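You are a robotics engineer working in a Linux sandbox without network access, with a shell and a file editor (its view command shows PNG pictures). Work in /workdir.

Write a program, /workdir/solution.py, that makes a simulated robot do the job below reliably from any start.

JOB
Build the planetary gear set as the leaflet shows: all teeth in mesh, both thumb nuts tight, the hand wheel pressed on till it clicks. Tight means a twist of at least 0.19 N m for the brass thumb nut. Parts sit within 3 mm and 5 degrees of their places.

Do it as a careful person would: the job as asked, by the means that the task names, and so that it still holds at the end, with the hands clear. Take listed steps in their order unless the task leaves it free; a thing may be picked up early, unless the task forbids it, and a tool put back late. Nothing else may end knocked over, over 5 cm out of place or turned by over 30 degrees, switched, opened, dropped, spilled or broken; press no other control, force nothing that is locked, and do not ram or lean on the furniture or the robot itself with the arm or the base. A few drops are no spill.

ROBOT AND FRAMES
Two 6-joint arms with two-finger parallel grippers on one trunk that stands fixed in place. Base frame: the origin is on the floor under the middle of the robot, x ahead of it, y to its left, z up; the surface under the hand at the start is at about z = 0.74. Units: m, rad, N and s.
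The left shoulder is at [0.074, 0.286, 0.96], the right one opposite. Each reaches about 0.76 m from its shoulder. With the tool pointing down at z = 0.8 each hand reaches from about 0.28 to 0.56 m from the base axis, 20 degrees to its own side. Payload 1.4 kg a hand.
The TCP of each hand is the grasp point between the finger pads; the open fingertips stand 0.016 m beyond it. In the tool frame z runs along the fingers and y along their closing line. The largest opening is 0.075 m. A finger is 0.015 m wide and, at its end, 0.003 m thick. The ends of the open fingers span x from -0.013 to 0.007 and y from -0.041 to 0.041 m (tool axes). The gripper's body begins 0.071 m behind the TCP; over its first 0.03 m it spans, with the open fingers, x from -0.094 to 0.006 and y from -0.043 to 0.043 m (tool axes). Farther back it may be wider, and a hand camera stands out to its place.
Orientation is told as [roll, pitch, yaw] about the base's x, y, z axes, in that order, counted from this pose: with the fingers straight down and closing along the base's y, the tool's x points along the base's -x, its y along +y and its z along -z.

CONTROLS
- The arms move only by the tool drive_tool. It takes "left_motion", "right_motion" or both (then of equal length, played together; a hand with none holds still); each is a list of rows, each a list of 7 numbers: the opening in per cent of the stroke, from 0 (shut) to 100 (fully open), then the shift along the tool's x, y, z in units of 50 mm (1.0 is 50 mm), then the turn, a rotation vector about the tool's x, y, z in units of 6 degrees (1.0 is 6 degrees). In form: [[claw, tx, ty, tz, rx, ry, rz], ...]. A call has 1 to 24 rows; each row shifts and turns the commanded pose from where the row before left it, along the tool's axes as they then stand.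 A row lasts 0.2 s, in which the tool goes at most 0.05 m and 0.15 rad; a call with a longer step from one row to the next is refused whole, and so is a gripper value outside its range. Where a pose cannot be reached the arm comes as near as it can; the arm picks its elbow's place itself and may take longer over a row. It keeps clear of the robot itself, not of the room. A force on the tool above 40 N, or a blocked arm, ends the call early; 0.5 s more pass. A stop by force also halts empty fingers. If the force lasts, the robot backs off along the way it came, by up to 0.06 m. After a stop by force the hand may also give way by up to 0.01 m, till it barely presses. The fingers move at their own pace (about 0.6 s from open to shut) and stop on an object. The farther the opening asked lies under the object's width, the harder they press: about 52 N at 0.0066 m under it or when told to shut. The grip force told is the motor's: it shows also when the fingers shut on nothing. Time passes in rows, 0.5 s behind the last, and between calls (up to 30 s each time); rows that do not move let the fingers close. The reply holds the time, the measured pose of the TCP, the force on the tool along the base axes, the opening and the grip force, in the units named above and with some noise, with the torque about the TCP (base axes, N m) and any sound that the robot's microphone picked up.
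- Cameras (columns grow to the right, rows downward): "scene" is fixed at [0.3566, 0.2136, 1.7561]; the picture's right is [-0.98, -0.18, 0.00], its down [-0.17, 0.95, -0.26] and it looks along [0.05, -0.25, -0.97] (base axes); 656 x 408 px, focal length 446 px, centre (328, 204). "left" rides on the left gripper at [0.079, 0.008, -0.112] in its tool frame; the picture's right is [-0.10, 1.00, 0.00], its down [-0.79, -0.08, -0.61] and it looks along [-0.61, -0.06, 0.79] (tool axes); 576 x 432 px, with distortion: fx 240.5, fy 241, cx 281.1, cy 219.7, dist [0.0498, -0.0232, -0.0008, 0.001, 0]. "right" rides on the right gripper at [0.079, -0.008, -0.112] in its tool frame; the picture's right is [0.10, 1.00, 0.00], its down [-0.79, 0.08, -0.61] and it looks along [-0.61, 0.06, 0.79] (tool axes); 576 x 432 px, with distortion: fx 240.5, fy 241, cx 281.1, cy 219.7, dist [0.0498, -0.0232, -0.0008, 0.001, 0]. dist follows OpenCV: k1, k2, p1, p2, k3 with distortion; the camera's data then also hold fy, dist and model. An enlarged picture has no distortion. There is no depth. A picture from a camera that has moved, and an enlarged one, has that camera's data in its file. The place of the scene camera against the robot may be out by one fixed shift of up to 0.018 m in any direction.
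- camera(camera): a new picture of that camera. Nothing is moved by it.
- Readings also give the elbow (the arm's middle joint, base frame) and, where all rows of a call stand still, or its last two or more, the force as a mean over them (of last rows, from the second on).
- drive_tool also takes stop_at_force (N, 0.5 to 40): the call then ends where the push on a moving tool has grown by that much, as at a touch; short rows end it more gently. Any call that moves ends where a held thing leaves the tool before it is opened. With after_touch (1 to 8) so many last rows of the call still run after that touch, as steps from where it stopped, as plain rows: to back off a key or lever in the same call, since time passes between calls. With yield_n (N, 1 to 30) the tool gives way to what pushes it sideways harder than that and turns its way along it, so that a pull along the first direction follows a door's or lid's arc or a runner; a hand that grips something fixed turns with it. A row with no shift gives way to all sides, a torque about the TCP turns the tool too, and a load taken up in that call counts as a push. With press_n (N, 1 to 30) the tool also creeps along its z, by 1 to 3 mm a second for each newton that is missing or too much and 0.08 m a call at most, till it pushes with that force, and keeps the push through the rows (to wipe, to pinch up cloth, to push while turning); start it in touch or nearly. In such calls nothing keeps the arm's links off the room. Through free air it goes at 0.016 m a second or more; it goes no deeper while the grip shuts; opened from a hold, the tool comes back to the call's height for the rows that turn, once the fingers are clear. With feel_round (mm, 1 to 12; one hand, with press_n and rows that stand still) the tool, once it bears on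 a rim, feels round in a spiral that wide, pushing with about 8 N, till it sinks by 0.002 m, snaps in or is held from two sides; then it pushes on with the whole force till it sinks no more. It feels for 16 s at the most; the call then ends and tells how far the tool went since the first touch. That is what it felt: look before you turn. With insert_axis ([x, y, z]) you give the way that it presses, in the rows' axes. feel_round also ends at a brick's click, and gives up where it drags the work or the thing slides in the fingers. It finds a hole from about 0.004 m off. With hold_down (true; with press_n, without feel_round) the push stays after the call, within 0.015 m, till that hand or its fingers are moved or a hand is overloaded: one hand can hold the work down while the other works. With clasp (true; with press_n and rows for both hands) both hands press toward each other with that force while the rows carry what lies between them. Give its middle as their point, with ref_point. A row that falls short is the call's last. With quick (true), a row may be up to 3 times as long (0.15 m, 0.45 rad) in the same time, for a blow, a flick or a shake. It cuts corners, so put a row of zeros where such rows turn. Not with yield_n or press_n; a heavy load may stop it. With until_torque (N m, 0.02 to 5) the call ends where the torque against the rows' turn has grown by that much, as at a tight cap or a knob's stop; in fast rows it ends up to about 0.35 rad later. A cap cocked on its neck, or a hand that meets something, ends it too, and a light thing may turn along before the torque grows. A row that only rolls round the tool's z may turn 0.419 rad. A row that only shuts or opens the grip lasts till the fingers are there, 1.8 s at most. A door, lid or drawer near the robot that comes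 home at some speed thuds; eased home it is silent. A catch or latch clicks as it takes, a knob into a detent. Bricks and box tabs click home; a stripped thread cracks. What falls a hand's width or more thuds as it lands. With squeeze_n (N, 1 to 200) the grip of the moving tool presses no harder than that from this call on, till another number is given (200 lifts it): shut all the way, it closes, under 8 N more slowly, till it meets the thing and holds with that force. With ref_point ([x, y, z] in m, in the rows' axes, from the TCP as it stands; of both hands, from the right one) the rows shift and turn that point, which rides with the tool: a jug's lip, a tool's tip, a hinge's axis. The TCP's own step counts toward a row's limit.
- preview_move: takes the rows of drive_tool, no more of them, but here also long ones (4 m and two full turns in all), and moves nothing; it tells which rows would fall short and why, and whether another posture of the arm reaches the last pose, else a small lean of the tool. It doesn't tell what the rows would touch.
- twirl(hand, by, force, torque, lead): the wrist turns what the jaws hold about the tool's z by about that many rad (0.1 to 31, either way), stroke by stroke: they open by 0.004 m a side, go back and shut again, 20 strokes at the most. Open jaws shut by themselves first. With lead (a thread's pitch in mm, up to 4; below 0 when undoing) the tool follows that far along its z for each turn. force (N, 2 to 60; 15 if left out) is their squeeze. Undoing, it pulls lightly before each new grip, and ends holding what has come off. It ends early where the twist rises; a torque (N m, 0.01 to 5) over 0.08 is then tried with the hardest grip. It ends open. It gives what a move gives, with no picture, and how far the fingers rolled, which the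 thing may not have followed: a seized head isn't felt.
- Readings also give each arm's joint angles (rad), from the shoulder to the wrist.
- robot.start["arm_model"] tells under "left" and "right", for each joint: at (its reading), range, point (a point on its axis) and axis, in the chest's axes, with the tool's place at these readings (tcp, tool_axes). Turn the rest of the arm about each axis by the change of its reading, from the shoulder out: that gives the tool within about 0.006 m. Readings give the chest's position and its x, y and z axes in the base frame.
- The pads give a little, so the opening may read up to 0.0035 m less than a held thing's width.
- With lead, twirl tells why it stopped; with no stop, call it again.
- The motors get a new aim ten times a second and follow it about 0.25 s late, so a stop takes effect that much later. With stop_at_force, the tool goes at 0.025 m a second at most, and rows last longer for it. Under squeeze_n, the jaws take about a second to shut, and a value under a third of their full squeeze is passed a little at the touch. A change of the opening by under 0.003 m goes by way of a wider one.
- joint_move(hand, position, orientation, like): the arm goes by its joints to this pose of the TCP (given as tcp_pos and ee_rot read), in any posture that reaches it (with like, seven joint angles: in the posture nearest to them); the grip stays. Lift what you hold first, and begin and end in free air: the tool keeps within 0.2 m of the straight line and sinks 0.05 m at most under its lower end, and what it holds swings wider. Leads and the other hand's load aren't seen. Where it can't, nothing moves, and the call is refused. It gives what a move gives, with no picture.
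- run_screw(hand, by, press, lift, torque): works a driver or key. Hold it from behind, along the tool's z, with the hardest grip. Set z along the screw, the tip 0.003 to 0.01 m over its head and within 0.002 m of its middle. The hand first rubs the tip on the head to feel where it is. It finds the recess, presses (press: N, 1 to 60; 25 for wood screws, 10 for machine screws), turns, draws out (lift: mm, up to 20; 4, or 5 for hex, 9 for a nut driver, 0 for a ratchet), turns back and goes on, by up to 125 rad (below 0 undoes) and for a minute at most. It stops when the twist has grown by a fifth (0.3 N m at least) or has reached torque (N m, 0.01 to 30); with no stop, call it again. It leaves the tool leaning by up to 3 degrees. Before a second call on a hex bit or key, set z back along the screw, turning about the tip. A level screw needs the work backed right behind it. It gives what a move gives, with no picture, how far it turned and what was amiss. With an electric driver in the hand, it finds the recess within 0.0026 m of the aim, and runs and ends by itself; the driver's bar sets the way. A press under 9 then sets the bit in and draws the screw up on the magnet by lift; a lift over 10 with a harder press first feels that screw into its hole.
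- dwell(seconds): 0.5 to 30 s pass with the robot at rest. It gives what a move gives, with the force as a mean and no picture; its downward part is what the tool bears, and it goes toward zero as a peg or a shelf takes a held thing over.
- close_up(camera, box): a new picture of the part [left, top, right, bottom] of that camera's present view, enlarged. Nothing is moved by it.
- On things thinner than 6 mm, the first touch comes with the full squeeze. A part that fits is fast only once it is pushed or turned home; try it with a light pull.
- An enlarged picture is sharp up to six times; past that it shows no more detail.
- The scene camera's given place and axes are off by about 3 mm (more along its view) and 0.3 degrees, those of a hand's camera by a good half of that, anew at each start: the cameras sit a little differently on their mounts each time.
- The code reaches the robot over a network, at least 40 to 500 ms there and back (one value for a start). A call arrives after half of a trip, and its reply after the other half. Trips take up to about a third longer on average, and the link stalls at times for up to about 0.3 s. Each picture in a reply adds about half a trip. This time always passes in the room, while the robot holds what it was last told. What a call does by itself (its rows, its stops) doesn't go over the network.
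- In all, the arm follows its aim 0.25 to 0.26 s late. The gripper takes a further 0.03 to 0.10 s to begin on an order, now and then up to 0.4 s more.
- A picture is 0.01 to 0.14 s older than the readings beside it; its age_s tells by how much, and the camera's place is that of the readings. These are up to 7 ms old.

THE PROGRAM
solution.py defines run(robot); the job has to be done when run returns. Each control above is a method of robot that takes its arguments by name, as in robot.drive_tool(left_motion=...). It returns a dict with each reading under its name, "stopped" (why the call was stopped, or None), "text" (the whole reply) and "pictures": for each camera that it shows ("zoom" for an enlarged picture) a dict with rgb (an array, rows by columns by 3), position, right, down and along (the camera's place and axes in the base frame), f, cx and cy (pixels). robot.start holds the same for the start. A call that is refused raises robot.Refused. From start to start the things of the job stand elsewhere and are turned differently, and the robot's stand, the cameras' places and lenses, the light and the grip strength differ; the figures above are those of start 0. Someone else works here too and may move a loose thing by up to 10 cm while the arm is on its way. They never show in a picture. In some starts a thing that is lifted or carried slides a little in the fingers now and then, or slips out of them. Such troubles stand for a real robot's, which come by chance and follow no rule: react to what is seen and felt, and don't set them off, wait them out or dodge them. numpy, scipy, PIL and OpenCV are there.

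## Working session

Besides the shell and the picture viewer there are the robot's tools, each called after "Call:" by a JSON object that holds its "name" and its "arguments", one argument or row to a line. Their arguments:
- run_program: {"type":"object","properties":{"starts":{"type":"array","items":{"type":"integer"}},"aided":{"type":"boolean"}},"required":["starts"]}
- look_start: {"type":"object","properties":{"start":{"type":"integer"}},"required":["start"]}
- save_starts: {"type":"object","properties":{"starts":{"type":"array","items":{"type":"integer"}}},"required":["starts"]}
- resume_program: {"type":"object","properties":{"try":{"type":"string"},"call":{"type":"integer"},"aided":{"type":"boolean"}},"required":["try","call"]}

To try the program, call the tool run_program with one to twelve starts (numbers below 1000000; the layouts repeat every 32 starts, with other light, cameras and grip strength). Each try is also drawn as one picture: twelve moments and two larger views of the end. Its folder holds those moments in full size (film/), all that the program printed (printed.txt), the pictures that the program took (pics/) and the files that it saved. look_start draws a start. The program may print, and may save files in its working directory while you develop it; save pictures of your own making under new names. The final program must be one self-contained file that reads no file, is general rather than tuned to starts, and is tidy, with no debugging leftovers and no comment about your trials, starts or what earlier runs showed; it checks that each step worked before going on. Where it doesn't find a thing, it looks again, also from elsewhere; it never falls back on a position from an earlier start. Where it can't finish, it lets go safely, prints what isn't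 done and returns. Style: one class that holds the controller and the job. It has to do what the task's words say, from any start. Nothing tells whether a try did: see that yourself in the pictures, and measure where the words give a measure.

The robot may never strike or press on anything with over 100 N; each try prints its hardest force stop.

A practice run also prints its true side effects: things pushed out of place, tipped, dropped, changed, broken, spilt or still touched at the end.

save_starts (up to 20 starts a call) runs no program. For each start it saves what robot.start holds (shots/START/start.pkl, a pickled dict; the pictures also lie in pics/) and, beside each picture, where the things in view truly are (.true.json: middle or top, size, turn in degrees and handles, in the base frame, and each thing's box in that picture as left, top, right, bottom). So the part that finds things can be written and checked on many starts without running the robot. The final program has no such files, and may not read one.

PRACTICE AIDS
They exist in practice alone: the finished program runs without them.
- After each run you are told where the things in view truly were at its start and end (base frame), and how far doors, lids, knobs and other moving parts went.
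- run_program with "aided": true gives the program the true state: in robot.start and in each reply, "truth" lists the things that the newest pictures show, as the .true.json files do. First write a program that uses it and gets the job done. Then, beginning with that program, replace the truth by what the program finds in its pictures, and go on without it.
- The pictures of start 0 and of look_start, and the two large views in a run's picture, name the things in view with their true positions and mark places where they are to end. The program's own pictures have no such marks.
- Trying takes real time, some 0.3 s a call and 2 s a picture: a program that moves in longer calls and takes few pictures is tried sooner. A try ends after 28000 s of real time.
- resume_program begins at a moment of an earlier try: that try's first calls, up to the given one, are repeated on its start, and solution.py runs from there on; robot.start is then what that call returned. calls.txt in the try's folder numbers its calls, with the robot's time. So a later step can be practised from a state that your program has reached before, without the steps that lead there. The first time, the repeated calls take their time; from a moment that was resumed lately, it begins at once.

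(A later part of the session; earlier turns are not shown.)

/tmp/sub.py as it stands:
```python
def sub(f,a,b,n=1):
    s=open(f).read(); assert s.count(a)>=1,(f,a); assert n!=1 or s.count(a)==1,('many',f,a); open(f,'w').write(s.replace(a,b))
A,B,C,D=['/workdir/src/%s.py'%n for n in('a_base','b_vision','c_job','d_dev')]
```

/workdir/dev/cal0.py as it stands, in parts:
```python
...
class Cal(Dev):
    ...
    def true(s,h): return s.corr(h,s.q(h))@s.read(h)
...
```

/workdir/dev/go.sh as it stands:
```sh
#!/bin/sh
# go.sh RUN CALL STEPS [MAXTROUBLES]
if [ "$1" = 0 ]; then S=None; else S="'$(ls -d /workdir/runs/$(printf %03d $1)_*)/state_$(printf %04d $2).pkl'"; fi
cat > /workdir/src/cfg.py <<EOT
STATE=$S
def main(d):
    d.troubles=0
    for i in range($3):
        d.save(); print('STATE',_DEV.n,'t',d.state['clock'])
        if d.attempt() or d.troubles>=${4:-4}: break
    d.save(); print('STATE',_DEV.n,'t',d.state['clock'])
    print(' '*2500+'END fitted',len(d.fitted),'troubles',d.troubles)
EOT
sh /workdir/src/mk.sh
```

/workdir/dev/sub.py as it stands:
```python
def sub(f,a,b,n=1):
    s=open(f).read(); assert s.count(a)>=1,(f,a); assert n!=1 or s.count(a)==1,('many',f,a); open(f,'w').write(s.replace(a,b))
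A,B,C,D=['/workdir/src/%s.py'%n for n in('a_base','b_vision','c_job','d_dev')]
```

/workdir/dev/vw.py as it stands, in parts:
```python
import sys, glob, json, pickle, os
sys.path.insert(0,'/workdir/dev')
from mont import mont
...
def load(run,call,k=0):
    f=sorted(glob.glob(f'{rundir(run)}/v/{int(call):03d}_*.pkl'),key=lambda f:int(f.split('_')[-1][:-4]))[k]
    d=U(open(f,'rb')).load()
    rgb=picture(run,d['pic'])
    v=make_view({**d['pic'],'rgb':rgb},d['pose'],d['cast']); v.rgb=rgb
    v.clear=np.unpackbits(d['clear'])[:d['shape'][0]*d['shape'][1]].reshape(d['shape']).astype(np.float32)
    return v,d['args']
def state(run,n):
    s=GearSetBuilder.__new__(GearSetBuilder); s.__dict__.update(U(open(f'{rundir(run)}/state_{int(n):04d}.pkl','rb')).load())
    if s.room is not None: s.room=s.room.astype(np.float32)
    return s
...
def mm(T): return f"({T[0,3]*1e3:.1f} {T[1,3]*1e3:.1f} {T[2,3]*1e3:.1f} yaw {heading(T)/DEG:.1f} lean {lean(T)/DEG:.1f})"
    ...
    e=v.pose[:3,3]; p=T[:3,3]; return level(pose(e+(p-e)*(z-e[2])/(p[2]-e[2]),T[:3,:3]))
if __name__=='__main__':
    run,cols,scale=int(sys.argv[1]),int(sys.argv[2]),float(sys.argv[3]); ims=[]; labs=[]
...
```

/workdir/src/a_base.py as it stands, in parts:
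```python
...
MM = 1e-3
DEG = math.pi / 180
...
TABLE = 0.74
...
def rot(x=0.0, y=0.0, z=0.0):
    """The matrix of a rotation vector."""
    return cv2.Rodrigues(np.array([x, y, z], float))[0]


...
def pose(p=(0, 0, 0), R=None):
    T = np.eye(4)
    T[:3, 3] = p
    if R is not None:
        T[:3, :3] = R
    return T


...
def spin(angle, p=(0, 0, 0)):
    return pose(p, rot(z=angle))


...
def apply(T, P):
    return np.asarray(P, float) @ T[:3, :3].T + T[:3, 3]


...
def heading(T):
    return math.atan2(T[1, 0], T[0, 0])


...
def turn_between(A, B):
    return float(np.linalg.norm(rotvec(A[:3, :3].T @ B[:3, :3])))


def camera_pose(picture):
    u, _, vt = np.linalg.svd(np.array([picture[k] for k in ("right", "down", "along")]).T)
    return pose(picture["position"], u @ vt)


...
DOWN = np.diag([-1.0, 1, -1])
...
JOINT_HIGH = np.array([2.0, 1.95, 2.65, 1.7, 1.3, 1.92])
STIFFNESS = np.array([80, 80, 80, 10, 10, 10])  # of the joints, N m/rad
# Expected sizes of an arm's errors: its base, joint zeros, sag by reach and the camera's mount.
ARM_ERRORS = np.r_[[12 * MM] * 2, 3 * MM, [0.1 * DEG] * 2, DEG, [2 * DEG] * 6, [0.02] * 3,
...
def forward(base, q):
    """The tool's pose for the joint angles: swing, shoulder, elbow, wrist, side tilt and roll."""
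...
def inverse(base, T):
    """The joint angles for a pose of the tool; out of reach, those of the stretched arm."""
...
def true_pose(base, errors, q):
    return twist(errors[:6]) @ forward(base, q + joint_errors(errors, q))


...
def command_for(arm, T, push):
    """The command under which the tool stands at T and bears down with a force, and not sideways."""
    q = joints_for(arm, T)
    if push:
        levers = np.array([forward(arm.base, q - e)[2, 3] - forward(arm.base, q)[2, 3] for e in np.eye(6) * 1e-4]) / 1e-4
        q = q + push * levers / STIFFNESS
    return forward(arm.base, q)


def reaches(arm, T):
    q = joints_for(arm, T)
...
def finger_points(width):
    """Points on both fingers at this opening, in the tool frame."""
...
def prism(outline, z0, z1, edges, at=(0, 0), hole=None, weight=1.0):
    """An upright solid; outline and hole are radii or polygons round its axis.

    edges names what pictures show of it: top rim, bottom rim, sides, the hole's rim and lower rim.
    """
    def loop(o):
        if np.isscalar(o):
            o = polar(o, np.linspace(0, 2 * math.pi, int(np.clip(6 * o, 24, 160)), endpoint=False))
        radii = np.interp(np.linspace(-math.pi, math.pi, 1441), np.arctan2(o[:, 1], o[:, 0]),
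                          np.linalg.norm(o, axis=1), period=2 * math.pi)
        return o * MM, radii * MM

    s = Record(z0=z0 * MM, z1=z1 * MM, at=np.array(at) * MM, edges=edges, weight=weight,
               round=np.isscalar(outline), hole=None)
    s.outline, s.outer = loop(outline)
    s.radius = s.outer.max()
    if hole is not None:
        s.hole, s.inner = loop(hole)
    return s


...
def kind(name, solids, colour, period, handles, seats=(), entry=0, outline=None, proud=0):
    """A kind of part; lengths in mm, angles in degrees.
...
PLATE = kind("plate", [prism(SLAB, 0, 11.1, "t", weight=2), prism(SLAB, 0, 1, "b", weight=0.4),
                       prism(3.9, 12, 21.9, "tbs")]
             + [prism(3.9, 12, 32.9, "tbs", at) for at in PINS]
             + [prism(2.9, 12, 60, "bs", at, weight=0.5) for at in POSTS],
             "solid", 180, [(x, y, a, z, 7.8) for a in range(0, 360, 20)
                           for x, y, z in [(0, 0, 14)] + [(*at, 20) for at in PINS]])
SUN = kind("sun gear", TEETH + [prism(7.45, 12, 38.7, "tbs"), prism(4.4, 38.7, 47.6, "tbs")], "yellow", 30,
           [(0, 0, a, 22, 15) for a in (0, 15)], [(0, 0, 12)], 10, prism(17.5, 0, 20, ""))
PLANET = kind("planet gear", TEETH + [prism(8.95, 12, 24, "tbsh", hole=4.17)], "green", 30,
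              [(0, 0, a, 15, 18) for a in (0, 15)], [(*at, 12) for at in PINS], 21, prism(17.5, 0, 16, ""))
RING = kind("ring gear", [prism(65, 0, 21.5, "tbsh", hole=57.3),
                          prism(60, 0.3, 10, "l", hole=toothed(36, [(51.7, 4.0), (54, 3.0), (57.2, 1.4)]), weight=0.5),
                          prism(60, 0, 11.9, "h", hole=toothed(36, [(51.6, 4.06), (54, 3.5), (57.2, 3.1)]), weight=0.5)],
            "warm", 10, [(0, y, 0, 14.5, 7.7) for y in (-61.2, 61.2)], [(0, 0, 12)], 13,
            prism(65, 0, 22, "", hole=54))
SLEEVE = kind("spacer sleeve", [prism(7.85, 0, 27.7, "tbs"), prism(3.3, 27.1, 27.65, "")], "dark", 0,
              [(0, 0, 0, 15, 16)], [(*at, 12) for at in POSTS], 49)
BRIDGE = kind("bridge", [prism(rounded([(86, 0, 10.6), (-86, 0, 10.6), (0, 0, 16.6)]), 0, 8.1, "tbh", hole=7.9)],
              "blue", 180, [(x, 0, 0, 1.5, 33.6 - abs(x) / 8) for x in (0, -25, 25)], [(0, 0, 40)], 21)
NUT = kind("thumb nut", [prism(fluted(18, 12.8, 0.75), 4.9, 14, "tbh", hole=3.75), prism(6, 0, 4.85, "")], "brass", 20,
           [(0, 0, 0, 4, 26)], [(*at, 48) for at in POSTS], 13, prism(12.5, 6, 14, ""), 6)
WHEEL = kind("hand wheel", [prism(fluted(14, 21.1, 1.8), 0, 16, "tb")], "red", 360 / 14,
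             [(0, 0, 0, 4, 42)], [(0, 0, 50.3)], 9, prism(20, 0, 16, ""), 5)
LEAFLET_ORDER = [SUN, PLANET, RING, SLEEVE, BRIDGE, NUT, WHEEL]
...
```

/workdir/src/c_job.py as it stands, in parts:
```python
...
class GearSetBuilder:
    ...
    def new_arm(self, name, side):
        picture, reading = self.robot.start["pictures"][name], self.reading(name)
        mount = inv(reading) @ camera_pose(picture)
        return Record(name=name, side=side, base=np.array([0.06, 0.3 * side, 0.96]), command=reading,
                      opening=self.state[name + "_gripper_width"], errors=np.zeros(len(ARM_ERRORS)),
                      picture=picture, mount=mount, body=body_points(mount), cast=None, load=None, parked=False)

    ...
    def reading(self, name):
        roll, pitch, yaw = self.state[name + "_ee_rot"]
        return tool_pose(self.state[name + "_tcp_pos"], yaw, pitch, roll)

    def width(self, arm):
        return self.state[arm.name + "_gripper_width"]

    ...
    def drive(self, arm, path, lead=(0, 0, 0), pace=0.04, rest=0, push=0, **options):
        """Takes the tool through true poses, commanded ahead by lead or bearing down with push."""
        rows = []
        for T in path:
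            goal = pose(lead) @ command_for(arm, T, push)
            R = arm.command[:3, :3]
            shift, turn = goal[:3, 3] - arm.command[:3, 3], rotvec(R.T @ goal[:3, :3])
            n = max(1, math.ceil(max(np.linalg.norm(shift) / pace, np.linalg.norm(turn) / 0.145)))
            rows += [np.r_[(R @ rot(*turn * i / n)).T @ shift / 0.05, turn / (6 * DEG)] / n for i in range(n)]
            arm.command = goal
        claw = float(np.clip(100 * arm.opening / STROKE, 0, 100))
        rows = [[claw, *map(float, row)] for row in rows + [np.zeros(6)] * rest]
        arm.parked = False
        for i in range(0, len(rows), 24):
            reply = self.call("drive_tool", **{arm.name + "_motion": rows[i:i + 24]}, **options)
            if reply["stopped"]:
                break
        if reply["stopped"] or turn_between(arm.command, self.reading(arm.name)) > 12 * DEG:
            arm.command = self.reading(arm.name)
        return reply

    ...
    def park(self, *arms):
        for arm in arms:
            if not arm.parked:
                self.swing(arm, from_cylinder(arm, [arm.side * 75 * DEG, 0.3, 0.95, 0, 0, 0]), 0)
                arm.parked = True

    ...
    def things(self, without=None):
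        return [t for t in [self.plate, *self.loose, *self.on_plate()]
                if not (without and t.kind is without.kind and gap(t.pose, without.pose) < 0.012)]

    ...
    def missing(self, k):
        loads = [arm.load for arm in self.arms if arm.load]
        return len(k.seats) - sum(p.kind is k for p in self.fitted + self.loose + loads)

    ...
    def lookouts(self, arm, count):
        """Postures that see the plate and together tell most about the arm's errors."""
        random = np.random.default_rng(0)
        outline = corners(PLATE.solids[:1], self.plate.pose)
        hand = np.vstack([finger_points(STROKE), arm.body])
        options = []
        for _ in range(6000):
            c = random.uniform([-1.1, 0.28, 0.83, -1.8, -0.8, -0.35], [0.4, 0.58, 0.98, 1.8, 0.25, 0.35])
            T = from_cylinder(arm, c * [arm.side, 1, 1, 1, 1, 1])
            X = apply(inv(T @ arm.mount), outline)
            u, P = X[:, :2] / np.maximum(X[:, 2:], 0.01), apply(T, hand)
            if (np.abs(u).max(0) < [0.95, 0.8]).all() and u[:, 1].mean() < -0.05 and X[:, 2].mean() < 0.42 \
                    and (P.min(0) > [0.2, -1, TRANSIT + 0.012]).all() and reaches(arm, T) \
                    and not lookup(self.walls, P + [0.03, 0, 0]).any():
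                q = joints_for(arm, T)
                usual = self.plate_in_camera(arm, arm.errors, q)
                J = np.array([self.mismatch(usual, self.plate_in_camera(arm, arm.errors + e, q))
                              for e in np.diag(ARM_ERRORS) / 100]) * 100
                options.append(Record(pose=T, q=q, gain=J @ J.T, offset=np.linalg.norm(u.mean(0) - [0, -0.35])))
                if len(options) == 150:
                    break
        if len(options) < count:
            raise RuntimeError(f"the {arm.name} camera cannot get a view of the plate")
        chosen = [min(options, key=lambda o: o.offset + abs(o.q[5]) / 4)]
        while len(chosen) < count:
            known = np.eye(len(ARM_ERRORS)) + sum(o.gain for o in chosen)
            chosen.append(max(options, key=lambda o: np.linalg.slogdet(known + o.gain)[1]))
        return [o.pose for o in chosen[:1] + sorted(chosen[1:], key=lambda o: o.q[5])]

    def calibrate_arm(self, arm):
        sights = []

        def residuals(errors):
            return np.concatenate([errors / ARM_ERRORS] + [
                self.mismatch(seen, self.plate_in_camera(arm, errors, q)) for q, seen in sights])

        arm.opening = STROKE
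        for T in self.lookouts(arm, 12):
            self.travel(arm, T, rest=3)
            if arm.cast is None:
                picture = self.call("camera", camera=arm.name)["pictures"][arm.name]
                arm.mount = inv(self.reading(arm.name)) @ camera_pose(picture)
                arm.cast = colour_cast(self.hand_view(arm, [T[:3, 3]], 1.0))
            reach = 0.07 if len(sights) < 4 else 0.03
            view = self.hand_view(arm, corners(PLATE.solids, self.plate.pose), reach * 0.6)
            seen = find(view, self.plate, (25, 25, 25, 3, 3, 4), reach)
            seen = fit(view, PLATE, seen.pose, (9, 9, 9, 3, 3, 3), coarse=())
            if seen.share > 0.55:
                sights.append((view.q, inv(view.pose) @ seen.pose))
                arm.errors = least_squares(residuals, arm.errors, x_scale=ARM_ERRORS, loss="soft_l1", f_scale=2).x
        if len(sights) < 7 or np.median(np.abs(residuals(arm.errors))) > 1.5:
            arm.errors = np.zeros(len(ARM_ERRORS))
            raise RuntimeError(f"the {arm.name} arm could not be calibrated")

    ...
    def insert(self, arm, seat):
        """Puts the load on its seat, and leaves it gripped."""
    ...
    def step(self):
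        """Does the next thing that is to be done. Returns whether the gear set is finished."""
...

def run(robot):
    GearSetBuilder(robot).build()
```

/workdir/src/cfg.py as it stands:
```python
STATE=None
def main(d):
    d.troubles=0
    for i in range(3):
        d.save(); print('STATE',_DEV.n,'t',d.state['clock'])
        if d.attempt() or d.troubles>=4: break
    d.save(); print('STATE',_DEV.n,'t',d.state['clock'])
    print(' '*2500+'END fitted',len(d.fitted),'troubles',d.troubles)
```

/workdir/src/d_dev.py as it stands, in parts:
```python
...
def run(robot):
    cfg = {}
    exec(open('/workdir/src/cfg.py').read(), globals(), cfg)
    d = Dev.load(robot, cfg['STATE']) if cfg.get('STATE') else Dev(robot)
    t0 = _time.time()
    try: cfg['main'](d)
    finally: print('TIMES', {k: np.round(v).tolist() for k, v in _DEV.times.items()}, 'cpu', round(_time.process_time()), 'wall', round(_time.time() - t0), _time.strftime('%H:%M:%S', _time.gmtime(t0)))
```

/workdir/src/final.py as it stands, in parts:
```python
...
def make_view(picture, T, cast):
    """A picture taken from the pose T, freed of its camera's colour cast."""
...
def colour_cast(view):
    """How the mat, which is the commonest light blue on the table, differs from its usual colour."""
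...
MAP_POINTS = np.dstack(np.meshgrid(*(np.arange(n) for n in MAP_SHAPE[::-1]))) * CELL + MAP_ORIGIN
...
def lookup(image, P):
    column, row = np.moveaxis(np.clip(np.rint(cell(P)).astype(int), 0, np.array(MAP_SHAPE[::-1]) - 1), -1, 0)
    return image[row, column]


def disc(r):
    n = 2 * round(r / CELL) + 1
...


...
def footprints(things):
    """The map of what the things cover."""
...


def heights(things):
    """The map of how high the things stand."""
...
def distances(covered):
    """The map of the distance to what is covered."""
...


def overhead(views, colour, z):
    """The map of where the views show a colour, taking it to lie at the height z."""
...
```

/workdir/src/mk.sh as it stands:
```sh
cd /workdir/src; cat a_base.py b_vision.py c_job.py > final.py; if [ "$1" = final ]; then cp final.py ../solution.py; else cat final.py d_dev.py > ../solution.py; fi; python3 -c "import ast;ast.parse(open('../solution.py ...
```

```bash
cd /workdir; python3 - <<'EOF'
import sys; sys.path.insert(0,'dev')
from sub import *
sub(A,'''# Expected sizes''' if False else '''STIFFNESS =''','''JOINT_STOPS = np.array([[-2.5, -1.5, 0.12, -1.28, -1.5, -2.04], [2.5, 2.04, 2.8, 1.76, 1.5, 2.04]])
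STIFFNESS =''')
sub(A,"    return forward(arm.base, q)\n\n\ndef reaches","    return forward(arm.base, np.clip(q, *JOINT_STOPS))\n\n\ndef reaches")
sub(C,'''        if reply["stopped"] or turn_between(arm.command, self.reading(arm.name)) > 12 * DEG:
''','''        if reply["stopped"] or "out of reach" in reply["text"]:
''')
sub(C,'''            chosen.append(max(options, key=lambda o: np.linalg.slogdet(known + o.gain)[1]))
        return [o.pose for o in chosen[:1] + sorted(chosen[1:], key=lambda o: o.q[5])]''','''            fresh = [o for o in options if not any(o is c for c in chosen)]
            chosen.append(max(fresh, key=lambda o: np.linalg.slogdet(known + o.gain)[1]))
        return [o.q for o in chosen[:1] + sorted(chosen[1:], key=lambda o: o.q[5])]''')
sub(C,"options.append(Record(pose=T, q=q,","options.append(Record(q=q,")
sub(C,'''        for T in self.lookouts(arm, 12):
''','''        for q in self.lookouts(arm, 12):
            T = true_pose(arm.base, arm.errors, q)
''')
sub(D,"def run(robot):\n    cfg = {}","def run(robot):\n    out, _sys.stdout = _sys.stdout, open('log.txt', 'w', buffering=1)\n    cfg = {}")
sub(D,"    finally: print('TIMES',","    except Exception: _tb.print_exc(file=_sys.stdout); raise\n    finally: _sys.stdout = out; print('fitted', len(d.fitted), 'troubles', d.troubles, 'MB', __import__('resource').getrusage(0).ru_maxrss // 1024, 'TIMES',")
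EOF
sed -i "/END fitted/d" dev/go.sh
cat > dev/plan.py <<'EOF'
"""Offline check of the planner: ideal arms, true places, no pictures."""
import sys; sys.path.insert(0,'/workdir/dev')
from vw import *
import vw, time, traceback
NAMES={'gear plate':PLATE,'sun gear':SUN,'planet gear':PLANET,'ring gear':RING,'spacer sleeve':SLEEVE,'gear bridge':BRIDGE,'brass thumb nut':NUT,'hand wheel':WHEEL}
class Rob:
    class Refused(Exception): pass
def truth(s):
    for f in glob.glob(f'/workdir/shots/{s}/pics/*scene.true.json'):
        j=json.load(open(f)); L=j if isinstance(j,list) else j.get('things',j)
    out=[Record(kind=NAMES[t['name']],pose=spin(t['yaw']*DEG,[*t['centre'][:2],TABLE]),score=1) for t in L if t['name'] in NAMES]
    for f in glob.glob(f'/workdir/shots/{s}/pics/*t.true.json'):
        j=json.load(open(f))
        for t in (j if isinstance(j,list) else j.get('things',j)):
            if t['name'] in NAMES and not any(o.kind is NAMES[t['name']] and np.hypot(*(o.pose[:2,3]-t['centre'][:2]))<0.005 for o in out):
                out.append(Record(kind=NAMES[t['name']],pose=spin(t['yaw']*DEG,[*t['centre'][:2],TABLE]),score=1))
    return out
class Sim(GearSetBuilder):
    def __init__(self,s,verbose=False,shift=(0,0)):
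        r=Rob(); r.start=pickle.load(open(f'/workdir/shots/{s}/start.pkl','rb')); super().__init__(r)
        self.verbose=verbose; self.t=0; self.pics=0; self.notes=[]; self.acts=[]
        T=truth(s)
        for t in T: t.pose[:2,3]+=shift
        self.plate,=[t for t in T if t.kind is PLATE]; self.loose=[t for t in T if t.kind is not PLATE]
        pic=r.start['pictures']['scene']; v=make_view(pic,camera_pose(pic),0); v=make_view(pic,camera_pose(pic),colour_cast(v))
        mat=cv2.morphologyEx(overhead([v],'mat',TABLE),cv2.MORPH_OPEN,disc(0.003)); mat[(MAP_POINTS[...,0]>0.8)|(MAP_POINTS[...,1]>0.58)]=0
        _,labels,boxes,_=cv2.connectedComponentsWithStats(mat)
        patches=np.isin(labels,1+np.flatnonzero(boxes[1:,4]>0.1*boxes[1:,4].max()))
        self.table=cv2.fillConvexPoly(np.zeros_like(mat),cv2.convexHull(cv2.findNonZero(np.uint8(patches))),1)
        free=self.table&(cv2.morphologyEx(mat,cv2.MORPH_CLOSE,disc(0.006))|(distances(footprints(self.things()))<0.035)|(MAP_POINTS[...,0]<0.56))
        self.room=distances(free==0); self.walls=cv2.morphologyEx(1-free,cv2.MORPH_OPEN,disc(0.02))*(MAP_POINTS[...,0]>0.56)*(np.abs(MAP_POINTS[...,1])<0.3)*cv2.dilate(self.table,disc(0.05))
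        for a in self.arms: a.errors[0]=1e-9; a.real=a.command
        for k in LEAFLET_ORDER:
            while self.missing(k)>0: self.notes.append('unlisted '+k.name); self.loose.append(Record(kind=k,pose=spin(0,[0.4,0.45-0.05*len(self.notes),TABLE]),score=1))
    def call(self,tool,**a):
        self.t+=0.6
        rep=dict(stopped=None,text='heard: snap')
        for arm in self.arms:
            rows=a.get(arm.name+'_motion')
            if rows is None: continue
            H=heights([t for t in self.things() if t.kind is not PLATE or not getattr(self,'dragging',0)])
            for r in rows:
                self.t+=0.2; r=np.array(r)
                assert np.linalg.norm(r[1:4])<=(3 if a.get('quick') else 1) and np.linalg.norm(r[4:])*6*DEG<=(0.45 if a.get('quick') else 0.15)
                arm.real=arm.real@pose(r[1:4]*0.05,rot(*r[4:]*6*DEG))
                q=inverse(arm.base,arm.real)
                if ((q<JOINT_STOPS[0]-0.015)|(q>JOINT_STOPS[1]+0.015)).any(): self.notes.append(f'limit {arm.name} {q.round(2)} in {self.acts[-1:]}')
                P=apply(arm.real,np.vstack([arm.body,finger_points(self.width(arm) if arm.opening==0 else arm.opening)]))
                if (lookup(self.walls,P)>0).any(): self.notes.append(f'wall {arm.name} in {self.acts[-1:]}')
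                if P[:,0].min()<0.14 and not abs(q[0])>0.9: self.notes.append(f'trunk {arm.name} {P[P[:,0].argmin()].round(2)} in {self.acts[-1:]}')
                if arm.opening and (lookup(H,P)>P[:,2]+MM).any(): self.notes.append(f'hit {arm.name} in {self.acts[-1:]}')
            M=arm.real[:3,:3]@DOWN
            T=arm.real if not a.get('push_') else arm.real
            rep.update({arm.name+'_tcp_pos':T[:3,3],arm.name+'_ee_rot':[math.atan2(M[2,1],M[2,2]),-math.asin(M[2,0]),heading(M)],arm.name+'_gripper_width':arm.opening or self.gripw,arm.name+'_moment':[0,0,0]})
        self.state.update(rep); self.clicks+=1; return rep
    def drive(self,arm,path,*a,push=0,**k): return super().drive(arm,path,*a,**k)
    def pair(self,*a):
        p=super().pair(*a)
        if p: self.gripw=p.width; self.last=p
        return p
    def survey(self): self.park(*self.arms); self.pics+=3; self.t+=2
    def see_plate(self,arm,reach=0.02): self.pics+=1; self.t+=0.3; return Record(kind=PLATE,pose=self.plate.pose)
    def see_part(self,arm,part,reach): self.pics+=1; self.t+=0.3
    def see_load(self,arm): self.pics+=1; self.t+=0.3; return True
    def check_fitted(self,arm): self.pics+=2
    def look_from_above(self): pass
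    def tighten(self,nut):
        self.acts.append('tighten'); self.gripw=0.026; self.n=0; super().tighten(nut)
    def stroke(self,arm,nut,steps):
        super().stroke(arm,nut,steps); self.n+=steps*0.135; return self.n>40
    def pick(self,part,targets):
        self.acts.append(part.kind.name.split()[0]); p=super().pick(part,targets); self.acts[-1]+=f':{p.arm.name[0]}{p.key[2]}'; return p
    def put_down(self,arm,place): super().put_down(arm,place); self.loose[-1].score=1; self.acts[-1]='('+self.acts[-1]+')'
    def drag_plate(self,*a):
        self.acts.append('DRAG'); self.dragging=1; super().drag_plate(*a); self.dragging=0; self.acts[-1]+=f':{self.last.arm.name[0]}{self.last.key[2]}'
def trial(s,shift=(0,0)):
    d=Sim(s,shift=shift); t0=time.process_time(); res='LOOP'
    try:
        for i in range(40):
            if d.step(): res='ok'; break
    except RuntimeError as e: res='FAIL '+str(e)
    print(s,res,f't={d.t:.0f} pics={d.pics} cpu={time.process_time()-t0:.0f}',mm(d.plate.pose),' '.join(d.acts))
    seen=[]
    for n in d.notes:
        key=n.split()[0]+n.split(' in ')[-1]
        if key not in seen: seen.append(key); print('     ',n)
    sys.stdout.flush(); return d
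if __name__=='__main__':
    for s in sys.argv[1:]: trial(int(s))
EOF
(python3 dev/plan.py 0 1 2 3 4 5 6 7 > /tmp/pa.txt 2>&1 & python3 dev/plan.py 8 9 10 11 12 13 14 15 > /tmp/pb.txt 2>&1; wait); cat /tmp/pa.txt /tmp/pb.txt
```

```text
0 ok t=1037 pics=219 cpu=9 (420.0 0.0 740.0 yaw 70.0 lean 0.0) (sun:l0) (bridge:r10) DRAG:r0 sun:l0 planet:r0 planet:r0 planet:r30 (planet:r40) planet:r0 ring:l0 spacer:l0 spacer:l0 bridge:l0 thumb:r0 tighten (thumb:r40) thumb:l0 tighten hand:r0
      hit right in ['planet:r40']
1 ok t=976 pics=212 cpu=8 (340.0 50.0 740.0 yaw -176.0 lean 0.0) (bridge:l0) DRAG:l0 sun:l0 planet:r0 planet:r0 planet:r20 planet:r30 ring:l0 spacer:l0 spacer:l0 bridge:l0 (thumb:l20) thumb:l0 tighten (thumb:l40) thumb:l0 tighten hand:l30
      hit right in ['planet:r0']
      wall right in ['planet']
2 FAIL there is no free place that the bridge can be taken to t=406 pics=119 cpu=7 (400.0 -10.0 740.0 yaw -91.0 lean 0.0) (spacer:l0) (thumb:r0) DRAG:r0 sun:l0 planet:r0 planet:r0 planet:r0 planet:r0 ring:l0 spacer:l0 spacer:l20
      hit right in ['planet:r0']
3 ok t=1048 pics=225 cpu=8 (400.0 -130.0 740.0 yaw -6.0 lean 0.0) (planet:r0) (bridge:l10) DRAG:r30 DRAG:r0 sun:r30 planet:r0 planet:r0 planet:r0 (planet:r50) planet:r0 ring:l10 spacer:l0 (spacer:l40) spacer:r0 bridge:l30 thumb:r0 tighten thumb:r0 tighten hand:r30
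      hit right in ['planet:r0']
      hit right in ['planet:r50']
      trunk right [ 0.1 -0.5  1.1] in ['tighten']
4 ok t=1094 pics=221 cpu=9 (410.0 40.0 740.0 yaw 31.0 lean 0.0) (planet:r0) (bridge:l10) DRAG:r30 DRAG:l0 sun:l0 planet:r0 planet:r0 planet:r0 planet:r30 ring:l0 spacer:l0 spacer:l0 bridge:l0 thumb:r0 tighten (thumb:r0) thumb:l0 tighten hand:r0
      hit right in ['planet:r0']
      wall right in ['planet']
5 ok t=1049 pics=225 cpu=9 (380.0 -20.0 740.0 yaw 100.0 lean 0.0) (spacer:l0) (planet:r0) (bridge:l0) DRAG:r30 DRAG:r0 sun:l0 planet:r0 planet:r0 planet:r0 planet:r0 ring:l0 spacer:l0 spacer:l20 bridge:l0 thumb:r0 tighten (thumb:r30) thumb:r0 tighten hand:r0
      hit right in ['planet:r0']
6 ok t=1014 pics=218 cpu=8 (400.0 30.0 740.0 yaw -81.0 lean 0.0) (spacer:l0) DRAG:l0 DRAG:l0 sun:l0 planet:r0 planet:r0 planet:r0 planet:r30 ring:l0 spacer:l0 spacer:r0 bridge:l0 thumb:r0 tighten (thumb:r0) thumb:l0 tighten (hand:r50) hand:r0
7 ok t=924 pics=198 cpu=6 (360.0 30.0 740.0 yaw -78.0 lean 0.0) (bridge:l0) DRAG:l0 sun:l0 planet:l0 planet:r0 planet:r0 planet:r0 ring:l0 spacer:l0 spacer:l0 bridge:l0 thumb:r0 tighten thumb:l0 tighten hand:r30
      trunk right [ 0.1 -0.5  1.1] in []
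      hit left in ['planet:l0']
      hit right in ['planet:r0']
      wall left in ['ring:l0']
      trunk left [0.1 0.2 1. ] in ['spacer']
      trunk left [0.1 0.2 0.9] in ['spacer:l0']
8 ok t=1019 pics=218 cpu=10 (380.0 -10.0 740.0 yaw -61.0 lean 0.0) (spacer:l0) (planet:r0) DRAG:r0 DRAG:r0 sun:l0 planet:r0 planet:r0 planet:r0 planet:r0 ring:l0 spacer:l0 spacer:l20 bridge:r0 thumb:r0 tighten (thumb:r20) thumb:r0 tighten hand:r30
      hit right in ['planet:r0']
9 ok t=1088 pics=232 cpu=11 (400.0 -20.0 740.0 yaw 125.0 lean 0.0) (sun:l0) (planet:r0) (planet:r0) (bridge:r30) DRAG:r40 (thumb:r0) DRAG:r0 sun:l0 planet:r0 planet:r0 planet:r0 planet:r0 ring:l30 spacer:l0 spacer:l30 bridge:r0 thumb:r0 tighten thumb:r0 tighten hand:r20
      hit right in ['planet:r0']
      wall right in ['DRAG']
      trunk right [ 0.1 -0.2  1. ] in ['planet']
      trunk right [ 0.1 -0.2  0.9] in ['planet:r0']
      wall right in ['hand']
10 FAIL there is no free place that the hand wheel can be taken to t=1022 pics=213 cpu=9 (370.0 20.0 740.0 yaw -90.0 lean 0.0) (planet:l0) (bridge:l0) DRAG:l0 DRAG:l0 sun:l0 planet:l0 planet:r0 planet:r0 (planet:r50) planet:r0 ring:l0 spacer:l0 spacer:l0 bridge:l0 thumb:r0 tighten (thumb:r30) thumb:l0 tighten
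      hit left in ['planet:l0']
      trunk left [0.1 0.5 1. ] in ['(bridge:l0)']
      hit right in ['planet:r0']
      hit right in ['planet:r50']
      trunk left [0.1 0.5 1. ] in ['bridge']
11 ok t=1056 pics=225 cpu=9 (390.0 0.0 740.0 yaw -85.0 lean 0.0) (bridge:l0) DRAG:r0 DRAG:r0 (sun:l50) sun:l0 planet:r0 planet:r0 planet:r0 planet:r0 ring:l0 spacer:l0 spacer:r0 bridge:l0 thumb:r0 tighten (thumb:r30) thumb:l0 tighten (hand:r40) hand:r0
      hit right in ['planet:r0']
12 ok t=985 pics=211 cpu=7 (370.0 70.0 740.0 yaw -168.0 lean 0.0) (bridge:l0) DRAG:l0 DRAG:l0 sun:l0 planet:r0 planet:r0 planet:r0 planet:r30 ring:l0 spacer:l0 spacer:l0 bridge:l0 thumb:r0 tighten (thumb:r0) thumb:l0 tighten hand:r30
      trunk right [ 0.1 -0.5  1.1] in []
13 ok t=1083 pics=232 cpu=10 (390.0 -0.0 740.0 yaw 85.0 lean 0.0) (spacer:l0) (thumb:r0) (bridge:r0) DRAG:r30 DRAG:r0 sun:r0 planet:r0 planet:r0 planet:r0 (planet:r40) planet:r0 ring:l0 spacer:l0 spacer:l0 bridge:r0 thumb:r0 tighten (thumb:r0) thumb:l0 tighten hand:r20
      hit right in ['planet:r0']
      hit right in ['planet:r40']
14 ok t=1027 pics=219 cpu=8 (379.5 39.2 740.0 yaw -85.0 lean 0.0) (sun:l0) (bridge:r0) DRAG:l0 sun:l0 planet:r0 planet:l0 planet:r0 planet:r0 ring:l0 spacer:r0 spacer:l0 bridge:r0 (thumb:r40) thumb:r0 tighten (thumb:r20) thumb:l0 tighten hand:r20
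      hit left in ['planet:l0']
      wall right in ['planet:r0']
      wall right in ['planet']
      wall right in ['bridge:r0']
      wall right in ['thumb']
      wall right in ['hand']
15 ok t=1097 pics=225 cpu=8 (410.0 130.0 740.0 yaw 170.0 lean 0.0) (bridge:r0) DRAG:l40 DRAG:l0 DRAG:l0 sun:l0 planet:l0 planet:r20 planet:r30 planet:r30 ring:l0 spacer:l0 spacer:l0 bridge:r30 (thumb:r0) thumb:l0 tighten (thumb:r0) thumb:l0 tighten hand:l0
      trunk left [0.1 0.5 1.1] in []
```

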